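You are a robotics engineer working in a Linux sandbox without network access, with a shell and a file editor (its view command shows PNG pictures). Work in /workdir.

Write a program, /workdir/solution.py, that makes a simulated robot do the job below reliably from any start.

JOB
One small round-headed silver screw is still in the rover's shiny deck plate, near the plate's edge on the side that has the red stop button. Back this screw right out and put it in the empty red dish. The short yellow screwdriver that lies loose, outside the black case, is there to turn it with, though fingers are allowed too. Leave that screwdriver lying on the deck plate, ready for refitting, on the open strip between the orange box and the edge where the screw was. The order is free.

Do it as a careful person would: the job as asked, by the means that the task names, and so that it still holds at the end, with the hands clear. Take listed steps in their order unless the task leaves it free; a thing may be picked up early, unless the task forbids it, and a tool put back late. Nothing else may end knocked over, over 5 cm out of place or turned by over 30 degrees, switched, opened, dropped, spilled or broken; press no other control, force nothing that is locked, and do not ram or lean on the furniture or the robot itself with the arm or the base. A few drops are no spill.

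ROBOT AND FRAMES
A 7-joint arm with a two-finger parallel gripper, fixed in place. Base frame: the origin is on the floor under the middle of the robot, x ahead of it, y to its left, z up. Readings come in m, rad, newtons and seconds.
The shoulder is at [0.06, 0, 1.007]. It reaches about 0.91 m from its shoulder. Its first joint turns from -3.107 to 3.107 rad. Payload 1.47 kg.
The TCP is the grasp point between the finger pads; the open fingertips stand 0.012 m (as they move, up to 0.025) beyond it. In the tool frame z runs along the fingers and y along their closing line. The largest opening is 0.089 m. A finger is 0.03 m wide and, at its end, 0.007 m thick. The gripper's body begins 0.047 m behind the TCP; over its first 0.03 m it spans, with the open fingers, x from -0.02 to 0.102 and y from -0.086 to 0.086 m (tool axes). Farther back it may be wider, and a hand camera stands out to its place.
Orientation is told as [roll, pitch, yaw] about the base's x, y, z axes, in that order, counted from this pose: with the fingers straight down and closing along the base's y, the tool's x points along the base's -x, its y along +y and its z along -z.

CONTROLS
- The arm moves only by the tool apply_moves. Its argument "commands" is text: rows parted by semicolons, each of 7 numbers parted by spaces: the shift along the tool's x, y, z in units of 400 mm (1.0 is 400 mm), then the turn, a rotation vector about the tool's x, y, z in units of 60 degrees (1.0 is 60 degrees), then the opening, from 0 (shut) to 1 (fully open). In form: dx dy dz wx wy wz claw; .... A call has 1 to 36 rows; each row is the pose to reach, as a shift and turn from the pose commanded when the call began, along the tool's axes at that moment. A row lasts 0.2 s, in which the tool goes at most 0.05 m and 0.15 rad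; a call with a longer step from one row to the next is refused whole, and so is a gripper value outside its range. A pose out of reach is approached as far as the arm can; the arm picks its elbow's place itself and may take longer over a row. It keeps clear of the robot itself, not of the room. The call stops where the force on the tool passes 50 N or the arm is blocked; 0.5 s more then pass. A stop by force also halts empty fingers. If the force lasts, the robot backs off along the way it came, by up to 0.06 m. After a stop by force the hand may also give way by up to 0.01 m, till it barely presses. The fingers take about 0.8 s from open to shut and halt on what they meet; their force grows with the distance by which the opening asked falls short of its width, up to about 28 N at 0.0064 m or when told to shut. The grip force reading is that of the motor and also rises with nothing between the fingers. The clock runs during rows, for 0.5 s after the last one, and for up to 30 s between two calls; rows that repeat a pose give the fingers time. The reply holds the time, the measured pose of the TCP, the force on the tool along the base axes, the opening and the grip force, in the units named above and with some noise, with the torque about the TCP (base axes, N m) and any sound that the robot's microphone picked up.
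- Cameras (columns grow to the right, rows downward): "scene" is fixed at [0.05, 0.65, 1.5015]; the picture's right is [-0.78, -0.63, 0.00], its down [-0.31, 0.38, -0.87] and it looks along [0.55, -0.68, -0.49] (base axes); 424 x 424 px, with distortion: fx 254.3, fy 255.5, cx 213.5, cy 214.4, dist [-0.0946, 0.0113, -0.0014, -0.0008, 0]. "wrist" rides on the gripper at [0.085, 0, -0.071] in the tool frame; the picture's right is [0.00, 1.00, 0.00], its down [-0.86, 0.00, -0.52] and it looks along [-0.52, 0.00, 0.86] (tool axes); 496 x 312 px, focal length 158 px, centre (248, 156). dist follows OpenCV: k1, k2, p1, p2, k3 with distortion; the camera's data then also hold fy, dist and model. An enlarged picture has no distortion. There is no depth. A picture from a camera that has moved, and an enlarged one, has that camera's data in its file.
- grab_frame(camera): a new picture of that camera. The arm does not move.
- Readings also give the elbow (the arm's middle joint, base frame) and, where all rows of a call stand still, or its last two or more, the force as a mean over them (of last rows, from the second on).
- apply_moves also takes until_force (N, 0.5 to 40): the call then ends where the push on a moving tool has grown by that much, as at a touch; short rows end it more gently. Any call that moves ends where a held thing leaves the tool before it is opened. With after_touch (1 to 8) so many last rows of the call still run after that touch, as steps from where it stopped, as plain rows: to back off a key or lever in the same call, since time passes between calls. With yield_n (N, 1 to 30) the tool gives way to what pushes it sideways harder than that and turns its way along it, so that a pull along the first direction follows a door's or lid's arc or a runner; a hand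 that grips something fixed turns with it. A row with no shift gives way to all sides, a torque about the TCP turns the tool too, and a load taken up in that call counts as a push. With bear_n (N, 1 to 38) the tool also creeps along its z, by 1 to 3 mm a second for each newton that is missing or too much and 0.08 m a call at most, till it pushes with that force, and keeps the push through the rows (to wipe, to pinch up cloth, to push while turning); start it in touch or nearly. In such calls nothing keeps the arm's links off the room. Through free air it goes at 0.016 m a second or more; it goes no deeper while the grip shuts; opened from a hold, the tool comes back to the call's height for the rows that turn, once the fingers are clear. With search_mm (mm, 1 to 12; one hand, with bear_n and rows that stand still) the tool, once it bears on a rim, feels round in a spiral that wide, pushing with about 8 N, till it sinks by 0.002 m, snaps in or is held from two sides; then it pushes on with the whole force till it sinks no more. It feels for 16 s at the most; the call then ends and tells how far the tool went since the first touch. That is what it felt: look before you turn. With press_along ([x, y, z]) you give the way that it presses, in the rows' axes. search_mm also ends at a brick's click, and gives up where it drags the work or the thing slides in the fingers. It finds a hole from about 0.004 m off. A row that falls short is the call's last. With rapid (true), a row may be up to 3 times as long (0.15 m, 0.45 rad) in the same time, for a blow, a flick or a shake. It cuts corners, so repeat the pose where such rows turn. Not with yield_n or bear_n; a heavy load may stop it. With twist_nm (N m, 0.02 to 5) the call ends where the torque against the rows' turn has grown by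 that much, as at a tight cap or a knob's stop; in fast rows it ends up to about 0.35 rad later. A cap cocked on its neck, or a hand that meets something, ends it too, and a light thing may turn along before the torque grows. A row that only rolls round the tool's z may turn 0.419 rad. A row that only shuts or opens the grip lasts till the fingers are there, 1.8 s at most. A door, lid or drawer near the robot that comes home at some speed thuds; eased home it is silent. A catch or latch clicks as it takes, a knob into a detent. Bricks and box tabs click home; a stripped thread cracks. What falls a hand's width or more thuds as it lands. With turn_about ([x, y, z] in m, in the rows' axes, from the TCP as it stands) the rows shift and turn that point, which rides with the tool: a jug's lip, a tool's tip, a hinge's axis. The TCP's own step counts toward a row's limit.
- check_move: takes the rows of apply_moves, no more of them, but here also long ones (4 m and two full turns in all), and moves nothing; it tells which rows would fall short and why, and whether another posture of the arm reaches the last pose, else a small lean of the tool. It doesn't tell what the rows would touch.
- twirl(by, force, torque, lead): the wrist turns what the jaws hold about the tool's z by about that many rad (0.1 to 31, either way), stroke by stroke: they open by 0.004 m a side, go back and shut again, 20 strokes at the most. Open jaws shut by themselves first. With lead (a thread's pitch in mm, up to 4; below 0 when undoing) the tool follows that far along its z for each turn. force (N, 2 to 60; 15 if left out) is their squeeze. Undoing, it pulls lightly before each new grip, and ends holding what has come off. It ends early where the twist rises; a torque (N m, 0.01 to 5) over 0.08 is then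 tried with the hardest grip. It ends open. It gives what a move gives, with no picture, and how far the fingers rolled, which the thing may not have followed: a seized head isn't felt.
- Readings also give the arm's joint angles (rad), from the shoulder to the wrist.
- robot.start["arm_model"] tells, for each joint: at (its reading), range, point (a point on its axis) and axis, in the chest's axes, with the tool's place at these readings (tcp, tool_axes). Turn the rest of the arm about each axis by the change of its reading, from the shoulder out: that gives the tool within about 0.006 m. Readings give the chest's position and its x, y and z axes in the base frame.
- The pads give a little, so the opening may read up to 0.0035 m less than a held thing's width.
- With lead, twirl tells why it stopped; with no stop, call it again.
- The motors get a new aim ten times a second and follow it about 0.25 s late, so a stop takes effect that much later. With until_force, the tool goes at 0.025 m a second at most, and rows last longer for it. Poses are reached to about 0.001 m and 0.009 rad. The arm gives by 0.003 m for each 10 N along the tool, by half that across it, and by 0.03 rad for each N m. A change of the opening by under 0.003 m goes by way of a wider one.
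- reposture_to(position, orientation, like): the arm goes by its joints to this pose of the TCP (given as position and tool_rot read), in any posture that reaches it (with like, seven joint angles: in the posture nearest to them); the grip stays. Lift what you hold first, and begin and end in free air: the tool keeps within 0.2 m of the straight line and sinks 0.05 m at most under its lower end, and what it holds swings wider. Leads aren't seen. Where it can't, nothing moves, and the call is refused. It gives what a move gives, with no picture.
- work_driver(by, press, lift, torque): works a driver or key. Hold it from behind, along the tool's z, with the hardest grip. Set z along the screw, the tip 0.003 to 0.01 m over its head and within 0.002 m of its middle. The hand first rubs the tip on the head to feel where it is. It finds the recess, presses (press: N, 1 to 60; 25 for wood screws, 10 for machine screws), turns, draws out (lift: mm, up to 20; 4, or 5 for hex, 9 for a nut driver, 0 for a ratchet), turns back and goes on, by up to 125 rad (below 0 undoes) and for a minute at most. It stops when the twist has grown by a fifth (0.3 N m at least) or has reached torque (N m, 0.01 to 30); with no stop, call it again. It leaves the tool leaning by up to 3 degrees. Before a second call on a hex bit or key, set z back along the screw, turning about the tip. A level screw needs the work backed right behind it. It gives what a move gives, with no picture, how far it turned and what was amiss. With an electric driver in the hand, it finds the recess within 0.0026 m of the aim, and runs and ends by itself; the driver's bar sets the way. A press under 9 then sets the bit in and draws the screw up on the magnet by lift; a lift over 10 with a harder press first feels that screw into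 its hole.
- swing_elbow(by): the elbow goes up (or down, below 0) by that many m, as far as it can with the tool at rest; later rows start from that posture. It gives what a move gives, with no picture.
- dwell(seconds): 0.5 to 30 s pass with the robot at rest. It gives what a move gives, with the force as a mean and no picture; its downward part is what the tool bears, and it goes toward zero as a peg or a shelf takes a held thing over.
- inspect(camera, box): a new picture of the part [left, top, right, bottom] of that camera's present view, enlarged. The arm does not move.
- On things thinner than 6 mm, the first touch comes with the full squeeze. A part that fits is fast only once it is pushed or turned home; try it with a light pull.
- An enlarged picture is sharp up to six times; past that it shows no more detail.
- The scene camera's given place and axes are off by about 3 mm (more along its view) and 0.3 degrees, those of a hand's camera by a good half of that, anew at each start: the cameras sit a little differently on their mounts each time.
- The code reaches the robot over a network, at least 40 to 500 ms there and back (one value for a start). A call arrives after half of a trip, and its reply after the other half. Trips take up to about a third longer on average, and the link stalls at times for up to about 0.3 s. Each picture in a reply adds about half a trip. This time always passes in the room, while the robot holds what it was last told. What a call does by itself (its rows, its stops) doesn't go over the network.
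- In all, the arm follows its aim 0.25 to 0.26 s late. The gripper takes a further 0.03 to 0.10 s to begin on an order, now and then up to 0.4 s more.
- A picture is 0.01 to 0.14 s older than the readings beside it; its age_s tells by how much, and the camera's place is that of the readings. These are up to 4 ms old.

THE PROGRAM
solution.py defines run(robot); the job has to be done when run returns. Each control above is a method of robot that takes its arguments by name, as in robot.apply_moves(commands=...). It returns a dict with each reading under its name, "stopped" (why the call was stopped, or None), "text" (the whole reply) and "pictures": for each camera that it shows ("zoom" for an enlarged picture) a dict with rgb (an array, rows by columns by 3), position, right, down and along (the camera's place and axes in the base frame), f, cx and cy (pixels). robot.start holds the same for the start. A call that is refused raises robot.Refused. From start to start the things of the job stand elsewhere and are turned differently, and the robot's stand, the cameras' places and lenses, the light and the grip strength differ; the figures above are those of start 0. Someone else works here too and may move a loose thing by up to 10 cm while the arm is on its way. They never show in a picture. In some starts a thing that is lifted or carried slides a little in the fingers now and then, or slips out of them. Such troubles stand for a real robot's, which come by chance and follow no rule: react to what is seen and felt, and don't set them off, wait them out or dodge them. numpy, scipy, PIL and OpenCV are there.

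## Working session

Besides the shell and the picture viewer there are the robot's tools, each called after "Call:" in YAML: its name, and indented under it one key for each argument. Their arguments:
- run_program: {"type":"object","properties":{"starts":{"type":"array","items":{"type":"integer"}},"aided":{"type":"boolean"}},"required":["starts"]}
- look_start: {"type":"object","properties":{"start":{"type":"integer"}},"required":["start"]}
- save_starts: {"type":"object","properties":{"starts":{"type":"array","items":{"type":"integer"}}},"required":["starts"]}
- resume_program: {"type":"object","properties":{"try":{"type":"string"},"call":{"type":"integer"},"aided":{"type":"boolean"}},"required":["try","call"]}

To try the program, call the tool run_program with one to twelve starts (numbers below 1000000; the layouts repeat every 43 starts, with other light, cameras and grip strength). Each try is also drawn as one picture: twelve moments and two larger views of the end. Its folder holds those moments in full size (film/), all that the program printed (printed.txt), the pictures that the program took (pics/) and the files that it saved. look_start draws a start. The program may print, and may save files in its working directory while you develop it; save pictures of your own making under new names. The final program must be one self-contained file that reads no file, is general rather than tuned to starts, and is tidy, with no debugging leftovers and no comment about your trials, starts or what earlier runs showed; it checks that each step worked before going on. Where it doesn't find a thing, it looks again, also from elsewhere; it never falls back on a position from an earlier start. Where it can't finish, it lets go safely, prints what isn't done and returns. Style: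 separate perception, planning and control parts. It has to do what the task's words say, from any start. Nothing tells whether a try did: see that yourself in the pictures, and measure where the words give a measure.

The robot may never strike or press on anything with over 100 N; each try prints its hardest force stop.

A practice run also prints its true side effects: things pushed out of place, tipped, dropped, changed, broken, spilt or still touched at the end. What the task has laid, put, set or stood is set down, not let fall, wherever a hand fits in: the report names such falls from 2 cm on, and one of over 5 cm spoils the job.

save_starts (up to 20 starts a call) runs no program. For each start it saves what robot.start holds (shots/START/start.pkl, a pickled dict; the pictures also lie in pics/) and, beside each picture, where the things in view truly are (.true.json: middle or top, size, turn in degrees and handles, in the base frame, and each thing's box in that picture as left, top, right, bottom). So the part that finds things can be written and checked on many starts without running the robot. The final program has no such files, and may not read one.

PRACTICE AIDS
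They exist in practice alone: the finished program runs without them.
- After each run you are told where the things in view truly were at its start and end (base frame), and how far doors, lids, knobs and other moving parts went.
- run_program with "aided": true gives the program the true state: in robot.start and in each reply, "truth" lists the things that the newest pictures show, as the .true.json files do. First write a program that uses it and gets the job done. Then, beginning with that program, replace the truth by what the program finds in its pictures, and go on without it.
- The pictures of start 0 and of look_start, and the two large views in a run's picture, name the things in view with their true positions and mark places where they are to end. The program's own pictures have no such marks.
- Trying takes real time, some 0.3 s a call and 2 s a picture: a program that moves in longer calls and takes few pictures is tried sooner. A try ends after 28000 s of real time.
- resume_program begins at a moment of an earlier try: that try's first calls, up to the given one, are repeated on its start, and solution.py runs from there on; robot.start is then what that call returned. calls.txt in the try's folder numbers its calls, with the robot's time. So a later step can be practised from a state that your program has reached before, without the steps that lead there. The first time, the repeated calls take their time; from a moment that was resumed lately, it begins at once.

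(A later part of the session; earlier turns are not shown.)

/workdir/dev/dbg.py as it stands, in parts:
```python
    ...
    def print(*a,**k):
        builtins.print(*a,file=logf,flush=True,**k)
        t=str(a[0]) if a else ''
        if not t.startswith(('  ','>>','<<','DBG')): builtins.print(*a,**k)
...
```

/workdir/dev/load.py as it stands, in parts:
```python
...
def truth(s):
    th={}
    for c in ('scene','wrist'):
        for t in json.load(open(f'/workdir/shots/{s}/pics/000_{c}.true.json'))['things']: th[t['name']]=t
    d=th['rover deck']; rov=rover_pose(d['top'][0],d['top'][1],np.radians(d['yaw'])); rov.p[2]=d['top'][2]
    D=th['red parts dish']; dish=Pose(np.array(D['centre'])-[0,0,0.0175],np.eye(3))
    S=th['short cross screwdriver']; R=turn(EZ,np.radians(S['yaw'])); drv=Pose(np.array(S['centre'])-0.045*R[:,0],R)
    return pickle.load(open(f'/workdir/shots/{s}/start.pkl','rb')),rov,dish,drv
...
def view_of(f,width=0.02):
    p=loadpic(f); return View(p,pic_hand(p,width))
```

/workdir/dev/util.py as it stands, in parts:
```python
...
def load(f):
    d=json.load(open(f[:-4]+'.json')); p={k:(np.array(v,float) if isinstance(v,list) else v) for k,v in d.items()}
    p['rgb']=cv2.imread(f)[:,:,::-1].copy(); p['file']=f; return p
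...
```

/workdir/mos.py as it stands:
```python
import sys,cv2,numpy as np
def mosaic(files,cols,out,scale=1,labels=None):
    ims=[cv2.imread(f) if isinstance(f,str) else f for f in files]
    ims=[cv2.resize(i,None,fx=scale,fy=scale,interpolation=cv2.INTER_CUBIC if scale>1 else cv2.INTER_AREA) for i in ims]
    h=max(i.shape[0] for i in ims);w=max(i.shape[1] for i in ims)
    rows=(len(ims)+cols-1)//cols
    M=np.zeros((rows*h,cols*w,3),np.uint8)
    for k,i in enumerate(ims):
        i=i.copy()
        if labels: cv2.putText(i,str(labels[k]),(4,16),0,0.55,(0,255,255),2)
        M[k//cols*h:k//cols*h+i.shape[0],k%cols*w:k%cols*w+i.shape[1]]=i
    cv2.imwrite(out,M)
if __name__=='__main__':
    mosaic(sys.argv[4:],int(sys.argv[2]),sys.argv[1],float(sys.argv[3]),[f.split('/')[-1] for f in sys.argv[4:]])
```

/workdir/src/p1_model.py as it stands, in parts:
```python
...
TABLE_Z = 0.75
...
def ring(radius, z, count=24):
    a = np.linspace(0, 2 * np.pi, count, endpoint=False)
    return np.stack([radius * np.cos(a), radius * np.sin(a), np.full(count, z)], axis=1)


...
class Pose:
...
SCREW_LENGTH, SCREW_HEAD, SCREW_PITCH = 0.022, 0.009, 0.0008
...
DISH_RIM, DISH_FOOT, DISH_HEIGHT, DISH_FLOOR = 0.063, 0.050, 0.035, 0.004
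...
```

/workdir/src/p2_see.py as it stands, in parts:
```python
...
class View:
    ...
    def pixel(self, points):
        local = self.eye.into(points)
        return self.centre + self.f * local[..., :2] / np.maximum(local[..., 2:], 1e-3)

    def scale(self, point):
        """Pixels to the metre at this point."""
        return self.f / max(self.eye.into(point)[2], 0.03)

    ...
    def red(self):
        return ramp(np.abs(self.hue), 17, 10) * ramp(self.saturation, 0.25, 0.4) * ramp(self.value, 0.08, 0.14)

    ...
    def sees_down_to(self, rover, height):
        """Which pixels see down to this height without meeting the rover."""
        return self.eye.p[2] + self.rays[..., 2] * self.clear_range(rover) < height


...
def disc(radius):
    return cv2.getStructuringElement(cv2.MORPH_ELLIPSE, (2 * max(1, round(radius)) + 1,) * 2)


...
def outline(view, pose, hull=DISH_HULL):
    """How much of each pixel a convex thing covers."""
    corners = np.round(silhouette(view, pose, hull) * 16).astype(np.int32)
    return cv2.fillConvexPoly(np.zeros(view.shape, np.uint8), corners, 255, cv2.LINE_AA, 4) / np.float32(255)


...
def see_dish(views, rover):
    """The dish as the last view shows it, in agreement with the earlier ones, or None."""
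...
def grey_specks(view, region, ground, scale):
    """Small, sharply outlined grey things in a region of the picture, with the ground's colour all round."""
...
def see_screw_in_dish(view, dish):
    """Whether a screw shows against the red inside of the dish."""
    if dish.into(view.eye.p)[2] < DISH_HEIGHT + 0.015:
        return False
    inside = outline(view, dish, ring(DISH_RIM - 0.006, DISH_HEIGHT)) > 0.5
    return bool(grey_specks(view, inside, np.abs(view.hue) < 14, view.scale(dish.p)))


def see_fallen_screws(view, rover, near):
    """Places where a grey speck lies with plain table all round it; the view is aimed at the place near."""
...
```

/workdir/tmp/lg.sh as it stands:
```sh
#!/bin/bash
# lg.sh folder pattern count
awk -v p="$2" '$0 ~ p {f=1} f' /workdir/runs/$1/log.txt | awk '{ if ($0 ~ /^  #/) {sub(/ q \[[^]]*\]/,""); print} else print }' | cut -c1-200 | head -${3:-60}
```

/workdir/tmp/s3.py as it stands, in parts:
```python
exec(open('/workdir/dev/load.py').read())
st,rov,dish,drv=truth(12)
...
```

```bash
cd /workdir && for s in 50 52; do echo == $s; tmp/lg.sh 023_start$s INJECT 300 | grep -v "^  #.*\(grab\|dwell\|inspe\)" | cut -c1-170 | head -150; done
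```

```text
== 50
INJECT drop at -0.13817743253296466 -0.13212522793266693 0.045691067961508236
  #54 apply t=106.7 [-0.1388 -0.1319  0.0458] F [-0.7, 0.1, -0.3] w 0.0306   ['heard: thud, thud']
      TRUE deck screw [-0.183  0.008 -0.327] yaw 39 tilt 77
  #55 apply t=108.3 [-0.1388 -0.1319  0.0458] F [0.6, -0.5, 0.7] w 0.0   
      TRUE deck screw [-0.185  0.007 -0.328] yaw 24 tilt 90
trouble: it slipped out of the fingers
>> fetch_fallen_screw
  #56 apply t=109.9 [-0.1388 -0.1319  0.0458] F [0.0, -0.4, 0.2] w 0.0358   
>> look_from [-0.05, -0.33, -0.03] [-0.05, -0.14, -0.32]
  #57 repos t=112.2 [-0.1025 -0.2498 -0.089 ] F [-0.4, 0.1, 1.1] w 0.0358 dq 0.03  
      TRUE computer m [-0.11   0.078 -0.311] yaw -16 tilt 0
DBG watch (array([-0.0322, -0.2016, -0.313 ]), np.float64(1.0)) True 1 (array([-0.0267, -0.3253, -0.2976]), array([0.9895, 0.1294]))
DBG fallen [array([-0.1885,  0.0617, -0.33  ]), array([-0.1768, -0.0155, -0.3261])]
>> pick_screw
trouble: there is no clear way for the arm
>> pick_screw
trouble: there is no clear way for the arm
>> look_from [-0.03, -0.25, -0.14] [-0.15, -0.02, -0.32]
  #60 repos t=141.6 [-0.0761 -0.1777 -0.1537] F [0.7, -0.3, -0.2] w 0.0358 dq 0.06  
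DBG watch (array([-0.0332, -0.2024, -0.313 ]), np.float64(1.0)) True 2 (array([-0.0267, -0.3253, -0.2976]), array([0.9895, 0.1294]))
DBG fallen []
>> look_from [-0.08, -0.25, -0.15] [0.1, -0.1, -0.3]
  #63 repos t=146.1 [-0.005  -0.1897 -0.154 ] F [0.2, -0.4, 0.5] w 0.0358 dq 0.01  
DBG watch (array([-0.0351, -0.2001, -0.3133]), np.float64(1.0)) True 3 (array([-0.0267, -0.3253, -0.2976]), array([0.9895, 0.1294]))
DBG fallen []
>> look_from [-0.42, -0.1, 0.05] [-0.33, 0.05, -0.33]
  #66 repos t=151.5 [-0.1088 -0.1947 -0.041 ] F [-0.8, 0.2, -0.3] w 0.0358 dq 0.00  
  #67 repos t=152.8 [-0.2389 -0.1313  0.0088] F [0.7, -0.1, -0.6] w 0.0358 dq 0.04  
  #68 repos t=154.2 [-0.3383 -0.0707 -0.0243] F [0.2, 0.9, 0.1] w 0.0358 dq 0.07  
DBG watch (array([-0.0351, -0.2001, -0.3133]), np.float64(1.0)) True 3 (array([-0.0267, -0.3253, -0.2976]), array([0.9895, 0.1294]))
DBG fallen [array([-0.2877, -0.0011, -0.3344])]
>> pick_screw
trouble: there is no clear way for the arm
>> look_from [0.0, -0.2, -0.21] [-0.25, 0.05, -0.31]
  #71 repos t=173.3 [-0.4412 -0.2092 -0.0289] F [-0.2, -0.1, 0.1] w 0.0358 dq 0.04  
  #72 repos t=175.6 [-0.2344 -0.1512  0.0226] F [-0.3, -0.2, -0.5] w 0.0358 dq 1.22 like [-1.28  0.11  1.08  2.64 -0.19 -1.13  0.82]  
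  #73 repos t=179.3 [-0.2012 -0.1562  0.0111] F [1.0, 0.7, -0.6] w 0.0358 dq 0.03  
  #74 repos t=180.6 [-0.1525 -0.1809 -0.0062] F [0.1, 0.9, 0.0] w 0.0358 dq 0.05  
  #75 repos t=181.8 [-0.0764 -0.183  -0.1267] F [-0.4, -0.6, -0.5] w 0.0358 dq 0.04  
  #76 repos t=183.2 [-0.0967 -0.1645 -0.1976] F [-0.5, 0.4, -0.1] w 0.0358 dq 0.02  
DBG watch (array([-0.0351, -0.2001, -0.3133]), np.float64(1.0)) True 3 (array([-0.0267, -0.3253, -0.2976]), array([0.9895, 0.1294]))
DBG fallen []
>> look_from [-0.3, -0.38, 0.05] [-0.4, -0.25, -0.32]
  #79 repos t=188.4 [-0.0789 -0.1865 -0.1422] F [-0.7, 0.5, 0.5] w 0.0358 dq 0.04  
  #80 repos t=190.2 [-0.1226 -0.186  -0.031 ] F [-0.4, -0.4, 0.2] w 0.0358 dq 0.04  
  #81 repos t=192.3 [-0.3116 -0.3317  0.0217] F [-0.5, 0.0, -1.7] w 0.0358 dq 0.10 like [-1.35 -0.51  0.95  2.52 -1.23 -1.17  1.12]  
  #82 repos t=193.8 [-0.2665 -0.3398 -0.0505] F [0.1, -0.6, 0.0] w 0.0358 dq 0.05  
DBG watch (array([-0.0351, -0.2001, -0.3133]), np.float64(1.0)) True 3 (array([-0.01  , -0.3244, -0.2965]), array([0.9967, 0.0438]))
DBG fallen []
>> look_from [0.2, -0.42, 0.05] [0.3, -0.27, -0.3]
  #85 repos t=198.9 [ 0.204  -0.3455  0.0149] F [-0.3, -0.2, 0.0] w 0.0358 dq 0.04  
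  #86 repos t=200.0 [ 0.2487 -0.439  -0.0445] F [0.6, 0.1, -0.1] w 0.0358 dq 0.03  
DBG watch (array([-0.0351, -0.2001, -0.3133]), np.float64(1.0)) True 3 (array([-0.0324, -0.3217, -0.2982]), array([0.9923, 0.1052]))
DBG fallen []
>> screw_shows_in_dish
>> look_from [-0.05, -0.33, -0.03]
  #90 repos t=205.0 [ 0.0991 -0.3148  0.0059] F [0.3, -0.6, -0.2] w 0.0358 dq 0.05  
  #91 repos t=206.2 [ 0.0072 -0.3018 -0.1133] F [-0.1, -0.2, -0.3] w 0.0358 dq 0.06  
>> move_driver
>> pick_driver
  #94 repos t=213.7 [-0.1216 -0.1364  0.037 ] F [-0.2, 0.4, 0.7] w 0.0358 dq 0.11 like [-1.15 -0.56  0.49  2.51 -1.39 -0.34  1.04]  
  #95 repos t=215.8 [-0.1424 -0.1761 -0.0138] F [-0.1, 0.0, -0.2] w 0.0358 dq 0.01  
  #96 repos t=216.8 [-0.0761 -0.2101 -0.1068] F [-0.4, -0.4, -0.4] w 0.0358 dq 0.01  
  #97 repos t=218.1 [-0.089  -0.3251 -0.2351] F [-0.6, -0.4, -0.2] w 0.0358 dq 0.03  
  #99 apply t=219.7 [-0.089  -0.3251 -0.2351] F [-0.6, -0.9, 0.4] w 0.0358   
  #100 apply t=221.8 [-0.0813 -0.3291 -0.2495] F [-0.1, 0.1, 0.0] w 0.0358   
  #101 apply t=222.9 [-0.0828 -0.329  -0.2493] F [0.0, 0.4, 0.0] w 0.0358   
  #103 apply t=224.6 [-0.0814 -0.3292 -0.2587] F [-0.2, -0.3, -0.9] w 0.0358   
  #104 apply t=225.8 [-0.0813 -0.3293 -0.2599] F [-0.6, -0.1, -0.7] w 0.0358   
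>> take
  #106 apply t=228.6 [-0.0796 -0.3303 -0.2847] F [0.1, 0.5, -0.3] w 0.0358   
  #107 apply t=230.2 [-0.0796 -0.3301 -0.2845] F [-0.4, -0.3, 0.4] w 0.02   
DBG slide -0.0015072141018642074 [0.0045 0.     0.0168] 0.02
  #109 apply t=232.4 [-0.0818 -0.3294 -0.2547] F [0.6, -0.7, -0.2] w 0.02   
      TRUE short cros [-0.034 -0.326 -0.268] yaw 6 tilt 1
>> lay_driver
  #110 repos t=238.4 [-0.1029 -0.3046 -0.1267] F [0.1, -0.4, -0.5] w 0.0198 dq 0.02  
      TRUE short cros [-0.067 -0.273 -0.14 ] yaw 42 tilt 9
  #111 repos t=239.8 [-0.1805 -0.2668 -0.0139] F [-0.3, 0.0, -0.9] w 0.0198 dq 0.02  
      TRUE short cros [-0.169 -0.219 -0.023] yaw 76 tilt 18
  #112 repos t=242.1 [-0.0944 -0.1179  0.0709] F [-0.4, 0.3, -0.6] w 0.0198 dq 0.06  
      TRUE short cros [-0.129 -0.084  0.062] yaw 138 tilt 13
  #113 repos t=243.9 [ 0.0016 -0.0472  0.0956] F [0.0, 0.8, -1.0] w 0.0191 dq 0.21 like [-1.14 -0.01  0.5   1.58  0.02  1.31 -1.33]  
      TRUE short cros [-0.045 -0.039  0.08 ] yaw 174 tilt 5
  #114 repos t=245.0 [ 0.0097 -0.0414  0.0566] F [-0.6, 0.2, -1.0] w 0.0191 dq 0.23 like [-1.15  0.06  0.5   1.59  0.01  1.31 -1.41]  
      TRUE short cros [-0.037 -0.038  0.04 ] yaw 179 tilt 4
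DBG slide -0.002217448089037514 [0.0045 0.     0.0168] 0.0191
  #117 apply t=248.0 [ 0.016  -0.029   0.0382] F [-0.3, 0.5, -0.4] w 0.0191   
      TRUE short cros [-0.031 -0.025  0.021] yaw 179 tilt 4
  #118 apply t=251.5 [ 0.0154 -0.0286  0.0265] F [-0.6, -0.2, 0.5] w 0.0191  stopped in row 15: the force on the tool changed by as much as was ask 
      TRUE short cros [-0.031 -0.026  0.01 ] yaw 179 tilt 4
DBG laid [-0.0004  0.     -0.0001] [ 0.002   0.1392 -0.9903]
  #119 apply t=252.3 [ 0.0155 -0.0285  0.0271] F [0.0, -0.5, -0.1] w 0.0191   
  #120 apply t=253.8 [ 0.0155 -0.0284  0.0272] F [0.2, 0.1, -0.3] w 0.03   
      TRUE short cros [-0.031 -0.024  0.009] yaw 179 tilt 21
  #121 apply t=255.4 [ 0.0159 -0.0311  0.0528] F [0.0, -0.5, -0.4] w 0.03   
>> withdraw
>> look_from [-0.02, -0.16, 0.22] [-0.02, -0.01, 0.0]
  #122 repos t=257.7 [ 0.0334 -0.0894  0.1532] F [-1.3, -0.2, 0.3] w 0.03 dq 0.02  
  #123 repos t=258.6 [ 0.0353 -0.0919  0.1567] F [-0.2, -0.2, -0.3] w 0.03 dq 0.02  
== 52
INJECT drop at -0.011239955404246922 -0.21985493159457534 -0.10538461193943002
  #58 apply t=116.5 [-0.0114 -0.2203 -0.1041] F [0.8, 0.5, 0.0] w 0.0302   ['heard: thud']
      TRUE deck screw [ 0.028 -0.254 -0.292] yaw -4 tilt 180
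  #59 apply t=118.0 [-0.0114 -0.2203 -0.1041] F [-0.5, 0.4, 0.4] w 0.0   
trouble: it slipped out of the fingers
>> fetch_fallen_screw
  #60 apply t=119.7 [-0.0114 -0.2203 -0.1041] F [0.7, -1.1, 0.0] w 0.036   
>> look_from [-0.05, -0.33, -0.03] [-0.05, -0.14, -0.32]
  #61 repos t=122.7 [-0.0866 -0.2399 -0.0825] F [0.1, -0.3, -0.1] w 0.036 dq 0.05  
  #62 repos t=123.5 [-0.0875 -0.2396 -0.0821] F [-0.1, 0.6, -0.7] w 0.036 dq 0.05  
DBG watch (array([ 0.0489, -0.2141, -0.3072]), np.float64(1.0)) True 1 (array([-0.0751, -0.2263, -0.3053]), array([-0.116 , -0.9927]))
DBG fallen []
>> look_from [-0.03, -0.25, -0.14] [-0.15, -0.02, -0.32]
  #65 repos t=128.1 [-0.065  -0.1706 -0.1607] F [0.1, -0.3, -0.2] w 0.036 dq 0.08  
DBG watch (array([ 0.4186,  0.334 , -0.2746]), np.float64(0.8191301770786541)) True 2 (array([-0.0751, -0.2263, -0.3053]), array([-0.116 , -0.9927]))
DBG fallen []
>> look_from [-0.08, -0.25, -0.15] [0.1, -0.1, -0.3]
  #68 repos t=134.7 [-0.0518 -0.1618 -0.1902] F [-0.1, 0.2, -0.2] w 0.036 dq 0.07  
  #69 repos t=136.5 [-0.0195 -0.1892 -0.1759] F [0.8, -0.9, -0.8] w 0.036 dq 0.03  
  #70 repos t=137.4 [-0.0034 -0.1908 -0.1537] F [0.0, 0.6, -0.7] w 0.036 dq 0.05  
DBG watch (array([ 0.0499, -0.2121, -0.3072]), np.float64(1.0)) True 1 (array([-0.0751, -0.2263, -0.3053]), array([-0.116 , -0.9927]))
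DBG fallen []
>> look_from [-0.42, -0.1, 0.05] [-0.33, 0.05, -0.33]
  #73 repos t=142.7 [-0.0118 -0.197  -0.0278] F [-0.8, -0.4, 0.1] w 0.036 dq 0.05  
  #74 repos t=143.8 [-0.1232 -0.1473  0.0246] F [0.2, 0.7, -0.1] w 0.036 dq 0.06  
  #75 repos t=145.3 [-0.3415 -0.0861 -0.0286] F [-0.3, -0.4, 0.4] w 0.036 dq 0.04  
DBG watch (array([-0.2822,  0.3498, -0.2948]), np.float64(0.12191839443534824)) False 1 (array([-0.0751, -0.2263, -0.3053]), array([-0.116 , -0.9927]))
DBG fallen []
>> look_from [0.0, -0.2, -0.21] [-0.25, 0.05, -0.31]
  #78 repos t=151.9 [-0.2973 -0.0597  0.0263] F [0.9, 0.5, 0.3] w 0.036 dq 0.01  
  #79 repos t=153.5 [-0.1413 -0.0471  0.0768] F [0.0, 0.0, 0.3] w 0.036 dq 0.01  
  #80 repos t=155.1 [ 0.0112 -0.1348  0.0484] F [-0.6, 0.6, -0.7] w 0.036 dq 0.01  
  #81 repos t=156.1 [ 0.0108 -0.1773 -0.0072] F [-0.3, 0.6, -1.4] w 0.036 dq 0.01  
  #82 repos t=157.2 [-0.0798 -0.1861 -0.1073] F [0.1, 0.5, -0.7] w 0.036 dq 0.02  
  #83 repos t=158.2 [-0.0904 -0.1735 -0.187 ] F [0.0, 0.4, 1.1] w 0.036 dq 0.01  
  #84 repos t=159.2 [-0.0953 -0.1629 -0.2121] F [-0.6, 0.8, -0.6] w 0.036 dq 0.01  
DBG watch (array([-0.2822,  0.3498, -0.2948]), np.float64(0.12191839443534824)) False 1 (array([-0.074 , -0.2298, -0.3051]), array([-0.0933, -0.9951]))
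DBG fallen []
>> look_from [-0.3, -0.38, 0.05] [-0.4, -0.25, -0.32]
  #87 repos t=165.2 [-0.0817 -0.1695 -0.192 ] F [-0.8, -0.6, 0.0] w 0.036 dq 0.01  
  #88 repos t=166.3 [-0.0727 -0.1869 -0.109 ] F [0.3, -0.6, 0.2] w 0.036 dq 0.04  
  #89 repos t=167.5 [-0.1727 -0.2173 -0.0112] F [-0.9, -1.0, -0.8] w 0.036 dq 0.01  
  #90 repos t=169.1 [-0.2661 -0.3494 -0.0502] F [-0.8, -0.5, -0.8] w 0.036 dq 0.01  
DBG watch (array([-0.2822,  0.3498, -0.2948]), np.float64(0.12191839443534824)) False 1 (array([-0.074 , -0.2298, -0.3051]), array([-0.0933, -0.9951]))
DBG fallen []
>> look_from [0.2, -0.42, 0.05] [0.3, -0.27, -0.3]
  #93 repos t=173.9 [ 0.1924 -0.3879 -0.022 ] F [0.6, 0.1, 0.5] w 0.036 dq 0.03  
  #94 repos t=175.0 [ 0.2444 -0.4395 -0.0487] F [-0.1, 0.7, 0.2] w 0.036 dq 0.00  
DBG watch (array([-0.2822,  0.3498, -0.2948]), np.float64(0.12191839443534824)) False 1 (array([-0.074 , -0.2298, -0.3051]), array([-0.0933, -0.9951]))
DBG fallen []
>> screw_shows_in_dish
>> look_from [-0.05, -0.33, -0.03]
  #98 repos t=180.4 [ 0.1055 -0.3     0.0197] F [-0.1, 0.5, -0.8] w 0.036 dq 0.01  
  #99 repos t=182.1 [-0.0251 -0.2257 -0.0513] F [-0.1, 0.1, -1.1] w 0.036 dq 0.15 like [-1.6   1.74  1.69  2.56 -0.8   0.71 -2.36]  
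>> look_from [-0.03, -0.25, -0.14]
  #102 repos t=187.6 [-0.0315 -0.1855 -0.0122] F [0.4, 0.1, 0.4] w 0.036 dq 0.51 like [-1.44  1.7   1.4   2.79 -0.68 -0.33 -1.17]  
  #103 repos t=189.4 [-0.0791 -0.1842 -0.1794] F [-0.9, -1.1, 0.7] w 0.036 dq 0.03  
>> look_from [-0.08, -0.25, -0.15]
  #106 repos t=196.3 [-0.0364 -0.1888 -0.0477] F [-0.8, 0.1, 0.5] w 0.036 dq 0.01  
  #107 repos t=198.3 [-0.0783 -0.1899 -0.1488] F [-0.1, 0.6, -0.8] w 0.036 dq 0.26 like [-1.47  1.75  1.21  2.81 -0.21 -0.14 -2.67]  
  #108 repos t=199.3 [-0.0839 -0.1747 -0.1926] F [-0.6, 0.1, 0.0] w 0.036 dq 0.01  
>> look_from [-0.42, -0.1, 0.05]
  #111 repos t=204.7 [-0.0842 -0.1974 -0.0986] F [-0.4, 0.4, -0.3] w 0.036 dq 0.03  
  #112 repos t=206.6 [-0.0278 -0.1892 -0.0346] F [-0.8, -0.3, -0.8] w 0.036 dq 0.06  
  #113 repos t=207.9 [ 0.0105 -0.1283  0.0511] F [0.4, -0.5, -1.0] w 0.036 dq 0.06  
  #114 repos t=209.5 [-0.2033 -0.0202  0.0776] F [0.0, -0.6, -0.9] w 0.036 dq 0.08  
  #115 repos t=211.6 [-0.3612 -0.0072  0.038 ] F [0.1, 0.7, 0.4] w 0.036 dq 0.03  
>> fetch_fallen_screw
  #118 apply t=214.8 [-0.3624 -0.0071  0.0388] F [-0.3, -1.0, 0.5] w 0.036   
>> look_from [-0.05, -0.33, -0.03] [-0.05, -0.14, -0.32]
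  #119 repos t=217.8 [-0.2838 -0.0336  0.0543] F [0.1, -1.0, -0.7] w 0.036 dq 0.09  
  #120 repos t=219.2 [-0.1549 -0.1674 -0.0054] F [0.0, -0.8, 0.4] w 0.036 dq 0.08  
  #121 repos t=220.3 [-0.0143 -0.2383 -0.0809] F [-0.2, 0.1, -0.7] w 0.036 dq 0.07  
DBG watch (array([ 0.0503, -0.2131, -0.3071]), np.float64(1.0)) True 1 (array([-0.0738, -0.225 , -0.3053]), array([-0.1116, -0.9932]))
DBG fallen [array([-0.193 ,  0.0651, -0.3308])]
>> pick_screw
trouble: there is no clear way for the arm
>> look_from [-0.03, -0.25, -0.14] [-0.15, -0.02, -0.32]
  #124 repos t=239.3 [-0.0778 -0.2041 -0.1409] F [0.3, -0.2, 0.1] w 0.036 dq 0.03  
  #125 repos t=240.3 [-0.0669 -0.2201 -0.2267] F [1.0, -0.2, 0.3] w 0.036 dq 0.08  
DBG watch (array([ 0.0495, -0.2137, -0.3071]), np.float64(1.0)) True 2 (array([-0.0725, -0.2337, -0.3048]), array([-0.0989, -0.9946]))
DBG fallen [array([-0.1884,  0.0611, -0.3303]), array([-0.2192, -0.0185, -0.3293])]
>> pick_screw
trouble: there is no clear way for the arm
>> pick_screw
trouble: there is no clear way for the arm
>> look_from [-0.08, -0.25, -0.15] [0.1, -0.1, -0.3]
  #128 repos t=266.7 [-0.0749 -0.1967 -0.1647] F [-0.6, 0.0, -0.1] w 0.036 dq 0.01  
  #129 repos t=268.2 [-0.0452 -0.2158 -0.2208] F [-0.1, -0.1, -0.2] w 0.036 dq 0.01  
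  #130 repos t=269.4 [-0.0218 -0.2064 -0.2208] F [0.6, 0.3, 0.1] w 0.036 dq 0.02  
  #131 repos t=270.9 [-0.0035 -0.1896 -0.1537] F [0.5, 0.1, -0.2] w 0.036 dq 0.05  
DBG watch (array([ 0.0493, -0.212 , -0.3072]), np.float64(1.0)) True 1 (array([-0.0725, -0.2337, -0.3048]), array([-0.0989, -0.9946]))
DBG fallen []
>> look_from [-0.42, -0.1, 0.05] [-0.33, 0.05, -0.33]
  #134 repos t=276.1 [ 0.0213 -0.1995 -0.0572] F [-0.4, -0.3, 1.3] w 0.036 dq 0.01  
  #135 repos t=277.1 [ 0.033  -0.1637  0.0211] F [-0.9, 0.3, -0.3] w 0.036 dq 0.04  
  #136 repos t=279.0 [-0.1722 -0.0623  0.0759] F [-0.1, 0.2, 0.3] w 0.036 dq 0.03  
  #137 repos t=281.0 [-0.3315 -0.0762 -0.0249] F [-0.5, -0.2, 0.6] w 0.036 dq 0.06  
  #138 repos t=282.6 [-0.3407 -0.0758 -0.0248] F [0.2, 0.2, 0.3] w 0.036 dq 0.07  
DBG watch (array([-0.2201,  0.3453, -0.2891]), np.float64(0.10054807245857722)) False 1 (array([-0.0725, -0.2337, -0.3048]), array([-0.0989, -0.9946]))
DBG fallen [array([-0.2827,  0.001 , -0.3345])]
>> pick_screw
trouble: there is no clear way for the arm
>> look_from [0.0, -0.2, -0.21] [-0.25, 0.05, -0.31]
  #141 repos t=297.4 [-0.2017 -0.1282  0.0066] F [1.0, -0.5, 0.6] w 0.036 dq 0.06  
  #142 repos t=298.4 [-0.1363 -0.185  -0.0194] F [-0.2, -0.3, 0.4] w 0.036 dq 0.01  
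  #143 repos t=299.8 [-0.0488 -0.2009 -0.1139] F [0.5, 0.1, -0.1] w 0.036 dq 0.01  
  #144 repos t=301.2 [-0.0931 -0.1603 -0.2057] F [-0.3, 0.2, 0.1] w 0.036 dq 0.02  
  #145 repos t=302.1 [-0.0958 -0.1625 -0.2109] F [0.5, 0.0, 0.2] w 0.036 dq 0.04  
DBG watch (array([-0.2201,  0.3453, -0.2891]), np.float64(0.10054807245857722)) False 1 (array([-0.0745, -0.23  , -0.3051]), array([-0.1015, -0.9943]))
DBG fallen []
>> look_from [-0.3, -0.38, 0.05] [-0.4, -0.25, -0.32]
  #148 repos t=307.3 [-0.1111 -0.2111 -0.062 ] F [-0.5, -0.3, 0.7] w 0.036 dq 0.04  
  #149 repos t=308.8 [-0.2614 -0.344  -0.0473] F [-0.2, -1.2, 0.4] w 0.036 dq 0.04  
  #150 repos t=309.6 [-0.2658 -0.3535 -0.0512] F [0.0, 0.0, -0.3] w 0.036 dq 0.05  
DBG watch (array([-0.2201,  0.3453, -0.2891]), np.float64(0.10054807245857722)) False 1 (array([-0.0745, -0.23  , -0.3051]), array([-0.1015, -0.9943]))
DBG fallen []
>> look_from [0.2, -0.42, 0.05] [0.3, -0.27, -0.3]
  #153 repos t=313.2 [ 0.2189 -0.4417 -0.0573] F [-0.7, -0.4, 0.5] w 0.036 dq 0.05  
DBG watch (array([ 0.0504, -0.2132, -0.3071]), np.float64(1.0)) False 1 (array([-0.0725, -0.224 , -0.3052]), array([-0.1432, -0.9893]))
DBG fallen []
trouble: it has left the fingers, but it shows neither in the dish nor on the table
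Not done: the screw is not in the dish (it has left the fingers, but it shows neither in the dish nor on the table).
>> let_go
>> move_driver
>> pick_driver
  #156 repos t=321.4 [-0.0448 -0.383  -0.2542] F [-0.9, -0.5, 0.7] w 0.036 dq 0.03  
  #157 repos t=322.6 [-0.1592 -0.404  -0.2651] F [-0.6, 0.6, -0.5] w 0.036 dq 0.03  
  #158 repos t=323.7 [-0.0864 -0.3159 -0.2589] F [-0.1, 0.2, 0.1] w 0.036 dq 0.04  
  #160 repos t=325.6 [-0.0468 -0.2063 -0.2303] F [-0.7, 0.9, -0.2] w 0.036 dq 0.03  
  #162 repos t=327.0 [-0.0627 -0.1933 -0.2367] F [0.2, -0.1, 0.7] w 0.036 dq 0.01  
  #164 apply t=328.7 [-0.0625 -0.1931 -0.2367] F [0.4, 0.2, -0.3] w 0.036   
  #165 apply t=329.9 [-0.066  -0.1896 -0.2516] F [0.0, 0.9, 0.1] w 0.036   
  #166 apply t=331.1 [-0.0661 -0.1898 -0.2506] F [-0.1, -0.3, 0.1] w 0.036   
  #168 apply t=332.6 [-0.0668 -0.189  -0.2602] F [-0.1, 0.9, -0.1] w 0.036   
  #169 apply t=333.8 [-0.0666 -0.1881 -0.2613] F [-1.3, 0.4, -0.8] w 0.036   
>> take
  #171 apply t=337.0 [-0.0686 -0.1821 -0.2856] F [0.9, -0.7, -0.1] w 0.036  stopped in row 9: the force on the tool changed by as much as was aske 
  #172 apply t=337.8 [-0.0678 -0.1825 -0.2836] F [0.2, -0.7, -0.3] w 0.036   
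  #173 apply t=339.2 [-0.068  -0.1824 -0.2835] F [0.5, 0.0, 0.3] w 0.0191   
      TRUE short cros [-0.075 -0.23  -0.305] yaw -96 tilt 7
DBG slide 0.00031185386359188335 [0.0042 0.     0.0229] 0.0191
  #175 apply t=341.3 [-0.0569 -0.1875 -0.2543] F [0.3, 0.8, -1.0] w 0.0191   
      TRUE short cros [-0.064 -0.234 -0.276] yaw -96 tilt 7
>> lay_driver
  #176 repos t=346.0 [-0.033  -0.2039 -0.1453] F [1.2, -0.1, 0.5] w 0.0 dq 0.03  ['heard: thud']
      TRUE red parts  [ 0.05  -0.213 -0.29 ] yaw -60 tilt 0 | short cros [-0.122 -0.259 -0.307] yaw -105 tilt 109
trouble: it slipped out of the fingers
DBG trouble it slipped out of the fingers
>> let_go
```

View /workdir/runs/023_start52/film.png

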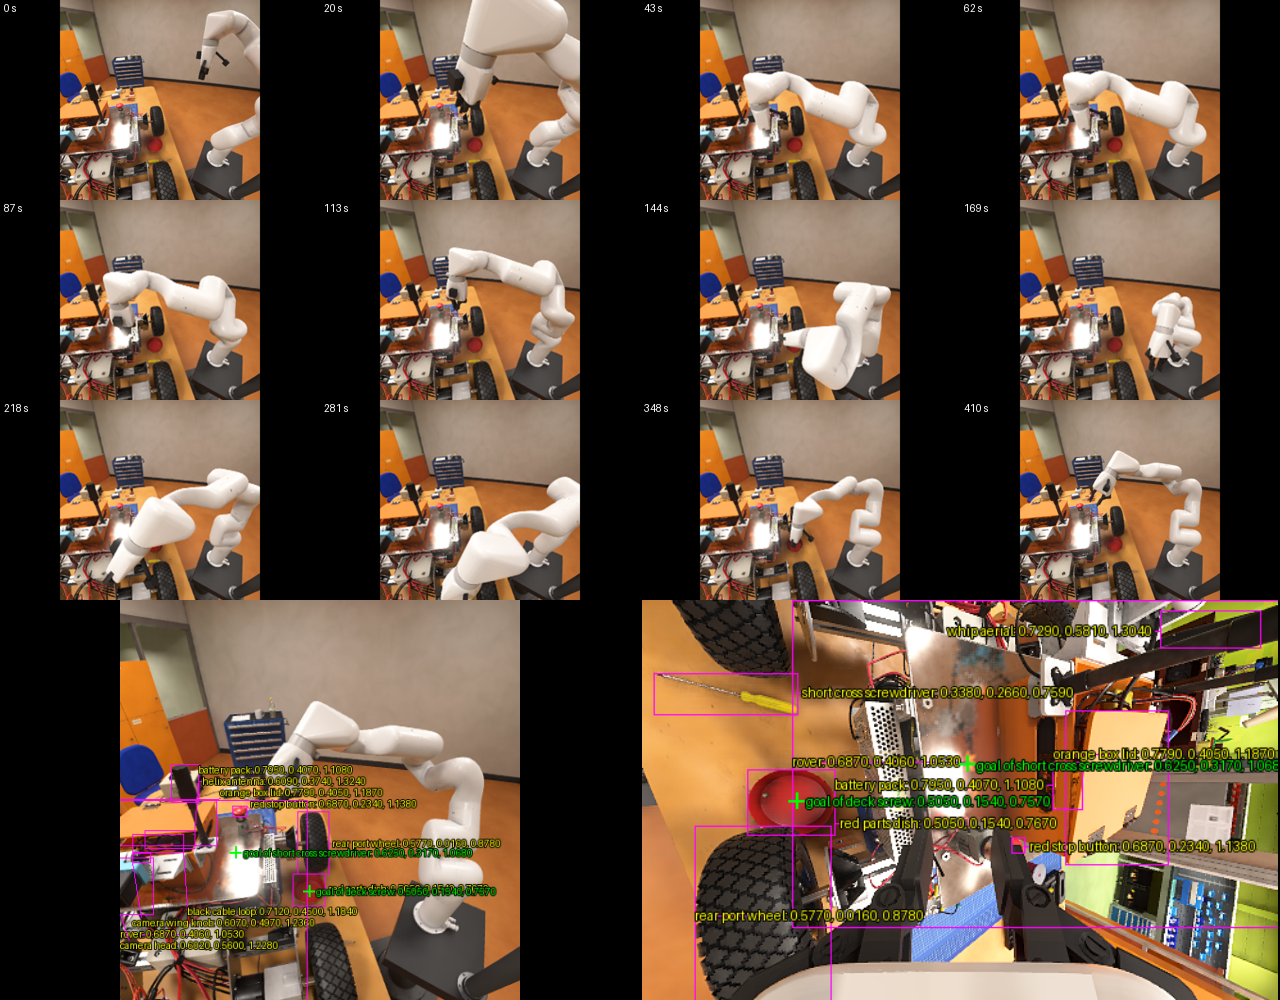

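```bash
cd /workdir && tmp/lg.sh 023_start52 '#176 repos' 70 | cut -c1-180; ls runs/023_start52/pics | grep png | tail -20; ls runs/023_start48/pics runs/023_start44/pics runs/023_start50/pics| grep zoom.png
```

```text
  #176 repos t=346.0 [-0.033  -0.2039 -0.1453] F [1.2, -0.1, 0.5] w 0.0 dq 0.03  ['heard: thud']
      TRUE red parts  [ 0.05  -0.213 -0.29 ] yaw -60 tilt 0 | short cros [-0.122 -0.259 -0.307] yaw -105 tilt 109
trouble: it slipped out of the fingers
DBG trouble it slipped out of the fingers
>> let_go
  #177 apply t=347.6 [-0.0332 -0.2039 -0.1455] F [0.2, -1.0, -0.3] w 0.036   
      TRUE short cros [-0.146 -0.252 -0.31 ] yaw -106 tilt 113
  #178 grab_fr
      TRUE deck screw [ 0.028 -0.253 -0.292] yaw -6 tilt 180
>> pick_driver
trouble: there is no clear way for the arm
DBG trouble there is no clear way for the arm
>> let_go
  #179 apply t=355.8 [-0.0332 -0.2039 -0.1454] F [0.5, 0.5, 0.0] w 0.036   
  #180 grab_fr
>> pick_driver
trouble: there is no clear way for the arm
DBG trouble there is no clear way for the arm
>> let_go
  #181 apply t=364.3 [-0.0332 -0.2039 -0.1454] F [-0.9, -0.5, -0.3] w 0.036   
  #182 grab_fr
>> pick_driver
trouble: there is no clear way for the arm
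DBG trouble there is no clear way for the arm
>> let_go
  #183 apply t=372.5 [-0.0332 -0.2039 -0.1454] F [0.1, 0.2, -0.3] w 0.036   
  #184 grab_fr
>> pick_driver
trouble: there is no clear way for the arm
DBG trouble there is no clear way for the arm
>> let_go
  #185 apply t=380.7 [-0.0332 -0.2039 -0.1454] F [-0.2, 0.1, -0.6] w 0.036   
  #186 grab_fr
>> pick_driver
trouble: there is no clear way for the arm
DBG trouble there is no clear way for the arm
>> let_go
  #187 apply t=388.9 [-0.0332 -0.2039 -0.1454] F [-0.5, -0.3, -0.9] w 0.036   
  #188 grab_fr
>> pick_driver
trouble: there is no clear way for the arm
DBG trouble there is no clear way for the arm
>> let_go
  #189 apply t=397.0 [-0.0332 -0.2039 -0.1454] F [0.0, 0.4, 0.0] w 0.036   
  #190 grab_fr
>> pick_driver
trouble: there is no clear way for the arm
DBG trouble there is no clear way for the arm
>> let_go
  #191 apply t=405.2 [-0.0332 -0.2039 -0.1454] F [0.6, 0.4, 0.0] w 0.036   
  #192 grab_fr
Not done: the screwdriver is not on the strip (there is no clear way for the arm).
>> let_go
>> withdraw
>> look_from [-0.02, -0.16, 0.22] [-0.02, -0.01, 0.0]
  #193 repos t=407.6 [ 0.0423 -0.1891 -0.0268] F [0.2, -0.2, -0.6] w 0.036 dq 0.01  
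  #194 repos t=408.8 [ 0.0397 -0.1133  0.1404] F [0.2, 0.5, -1.1] w 0.036 dq 0.01  
  #195 dwell t=409.9 [ 0.0393 -0.1138  0.14  ] F [1.1, 0.4, 0.5] w 0.036   
156_wrist.png
163_wrist.png
171_wrist.png
179_wrist.png
184_wrist.png
188_wrist.png
192_wrist.png
194_wrist.png
196_wrist.png
201_wrist.png
204_wrist.png
208_wrist.png
213_wrist.png
215_wrist.png
217_wrist.png
220_wrist.png
222_wrist.png
224_wrist.png
227_wrist.png
229_wrist.png
005_zoom.png
008_zoom.png
012_zoom.png
019_zoom.png
021_zoom.png
114_zoom.png
119_zoom.png
124_zoom.png
127_zoom.png
005_zoom.png
008_zoom.png
012_zoom.png
017_zoom.png
020_zoom.png
081_zoom.png
120_zoom.png
128_zoom.png
133_zoom.png
005_zoom.png
008_zoom.png
012_zoom.png
020_zoom.png
022_zoom.png
111_zoom.png
116_zoom.png
```

```bash
cd /workdir && python3 mos.py tmp/z.png 3 1.0 runs/023_start44/pics/{114,119,124,127}_zoom.png runs/023_start48/pics/{081,120,128,133}_zoom.png runs/023_start50/pics/{111,116}_zoom.png
```

```text
(no output)
```

View /workdir/tmp/z.png

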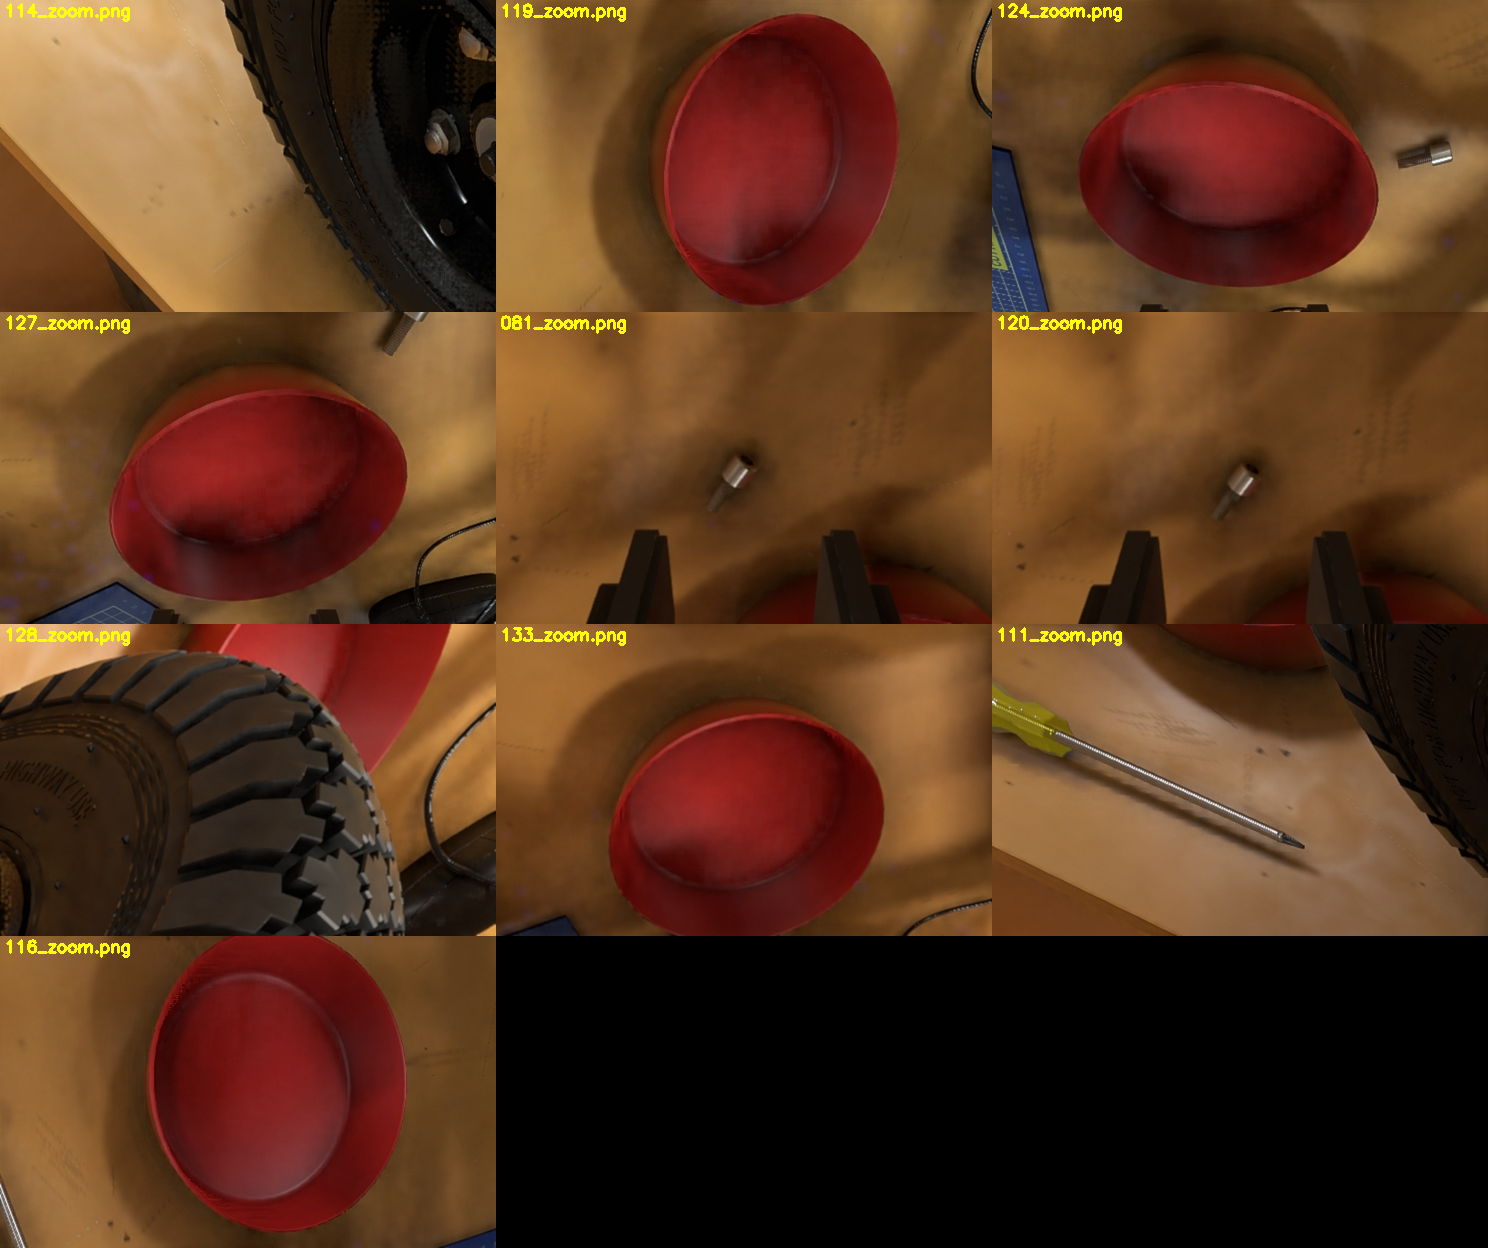

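```bash
cd /workdir && cat > tmp/c.py <<'E'
exec(open('/workdir/dev/load.py').read())
import re
items=[]
for d in sorted(glob.glob('/workdir/runs/0*')):
    k=int(d.split('/')[-1][:3])
    if k<15: continue
    s=int(d.split('start')[-1])%43
    for f in sorted(glob.glob(d+'/pics/*_zoom.png')):
        if int(f.split('/')[-1][:3])>45: items.append((s,f))
print(len(items))
out=[]
for s,f in items:
    st,rov,dish,drv=truth(s); v=view_of(f,0.02)
    if (v.red()>0.5).mean()<0.1: continue
    fit=see_dish([v],rov)
    if fit is None: continue
    out.append((f,fit.pose.p,fit.pose.R))
pickle.dump(out,open('tmp/c.pkl','wb')); print(len(out))
E
OMP_NUM_THREADS=1 timeout 550 python3 tmp/c.py
cat > tmp/c2.py <<'E'
exec(open('/workdir/dev/load.py').read())
tiles=[]
for f,p,R in pickle.load(open('tmp/c.pkl','rb')):
    v=view_of(f,0.02); dish=Pose(p,R); scale=v.scale(p)
    inside = (outline(v, dish, ring(DISH_RIM - 0.006, DISH_HEIGHT)) > 0.5)&v.open
    g=cv2.GaussianBlur(np.log(v.rgb[...,1]+0.04),(0,0),0.0004*scale)
    ar = cv2.GaussianBlur(v.rgb[..., 1:] / (v.rgb[..., :1] + 0.05), (0, 0), 0.0005 * scale)
    th=cv2.morphologyEx(ar, cv2.MORPH_TOPHAT, disc(0.006 * scale)).min(2)*inside
    gr=cv2.morphologyEx(ar[...,0], cv2.MORPH_GRADIENT, disc(0.001 * scale))*inside
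    im=cv2.resize((v.rgb[...,::-1]*255).astype(np.uint8),(248,156))
    cv2.putText(im,f.split('/')[3].replace('_start','s')[1:]+'/'+f.split('/')[-1][:3],(2,12),0,0.45,(255,255,0),1)
    cv2.putText(im,'%.2f %.2f %s'%(th.max(),gr.max(),see_screw_in_dish(v,dish)),(2,150),0,0.5,(255,255,255),1)
    tiles.append(im)
while len(tiles)%7: tiles.append(tiles[0]*0)
cv2.imwrite('tmp/c.png',np.vstack([np.hstack(tiles[i:i+7]) for i in range(0,len(tiles),7)]))
E
timeout 200 python3 tmp/c2.py
```

```text
75
33
```

View /workdir/tmp/c.png

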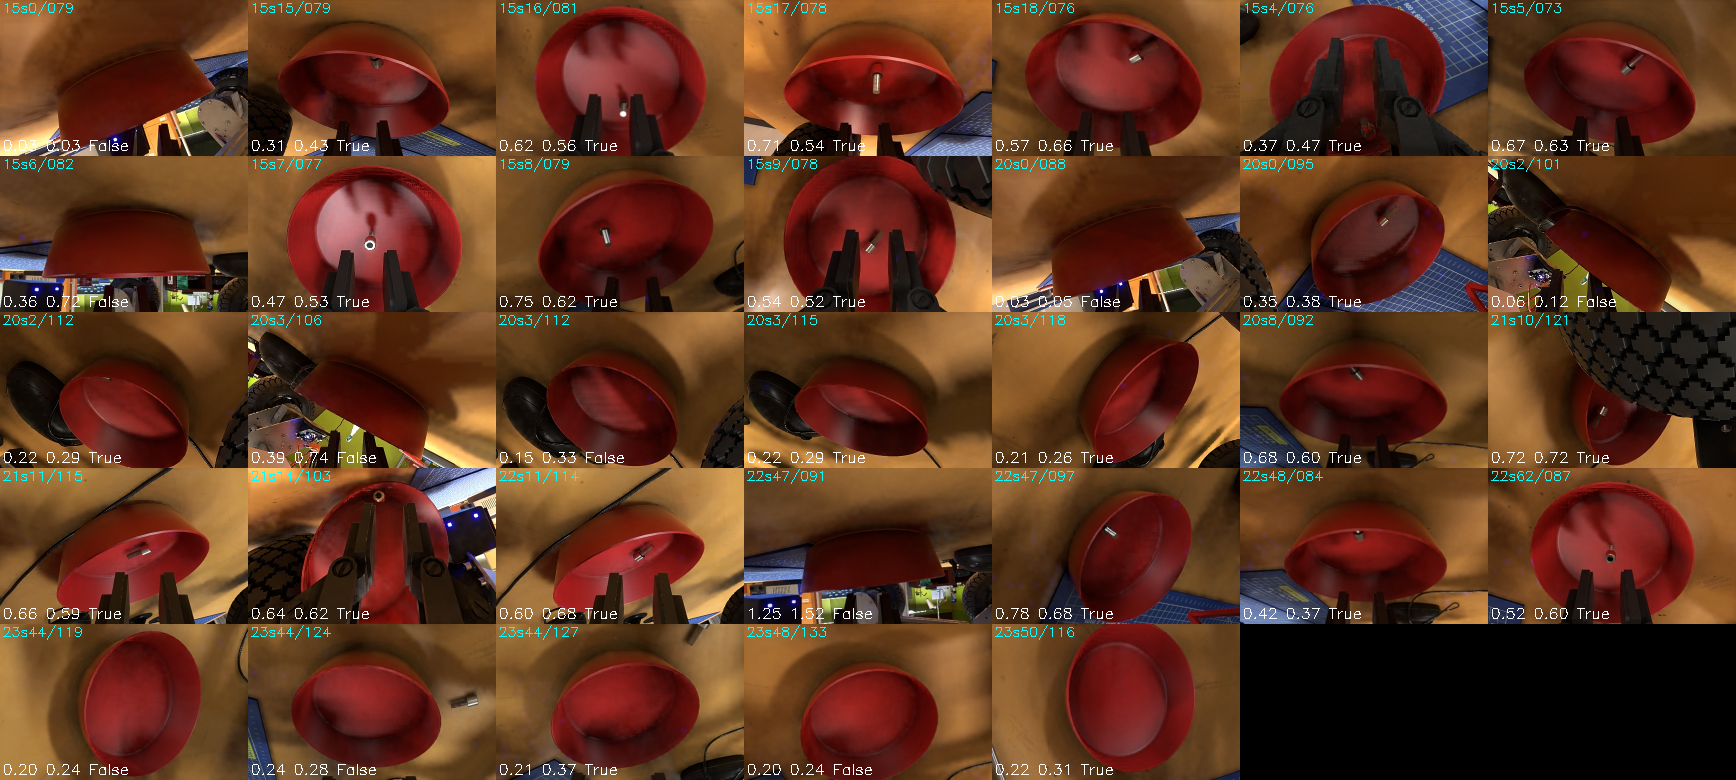

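```bash
cd /workdir && cat > tmp/s5.py <<'E'
exec(open('/workdir/dev/load.py').read())
st,rov,dish,drv=truth(5)
for n in ('081','120'):
    v=view_of(f'runs/023_start48/pics/{n}_zoom.png',0.036); near=rov.out([-0.0684,-0.2416,-0.3096]); print(see_fallen_screws(v,rov,near))
    scale, wood = v.scale(near), v.wood() > 0.3
    bare = cv2.morphologyEx(wood.astype(np.uint8), cv2.MORPH_CLOSE, disc(0.007 * scale)).astype(bool)
    sd=v.sees_down_to(rov, TABLE_Z + SCREW_HEAD)
    ar = cv2.GaussianBlur(v.rgb[..., 1:] / (v.rgb[..., :1] + 0.05), (0, 0), 0.0005 * scale)
    th=cv2.morphologyEx(ar, cv2.MORPH_TOPHAT, disc(0.006 * scale))
    print(scale,[b.sum()/scale**2*1e6 for b in grey_specks(v,bare&sd,wood,scale)], v.hue[150,150],v.value[150,150],v.value[150,300],v.value[230,300])
    rgb=v.rgb[...,::-1].copy()
    for u,w in v.pixel(near+ring(0.02,0,96)): cv2.circle(rgb,(int(u),int(w)),1,(1,0,0))
    row=[rgb]+[np.dstack([a.astype(np.float32)]*3) for a in (wood*0.5+bare*0.5,sd&v.open,(th>[0.07,0.17]).all(2))]
cv2.imwrite('tmp/s1.png',(np.vstack([np.hstack(row[:2]),np.hstack(row[2:])])*255).astype(np.uint8))
E
timeout 100 python3 tmp/s5.py
```

```text
[]
3117.571749427617 [] 27.651833 0.47004658 0.39686012 0.30904168
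[]
3092.138901639921 [] 25.962952 0.46053997 0.38899124 0.32332224
```

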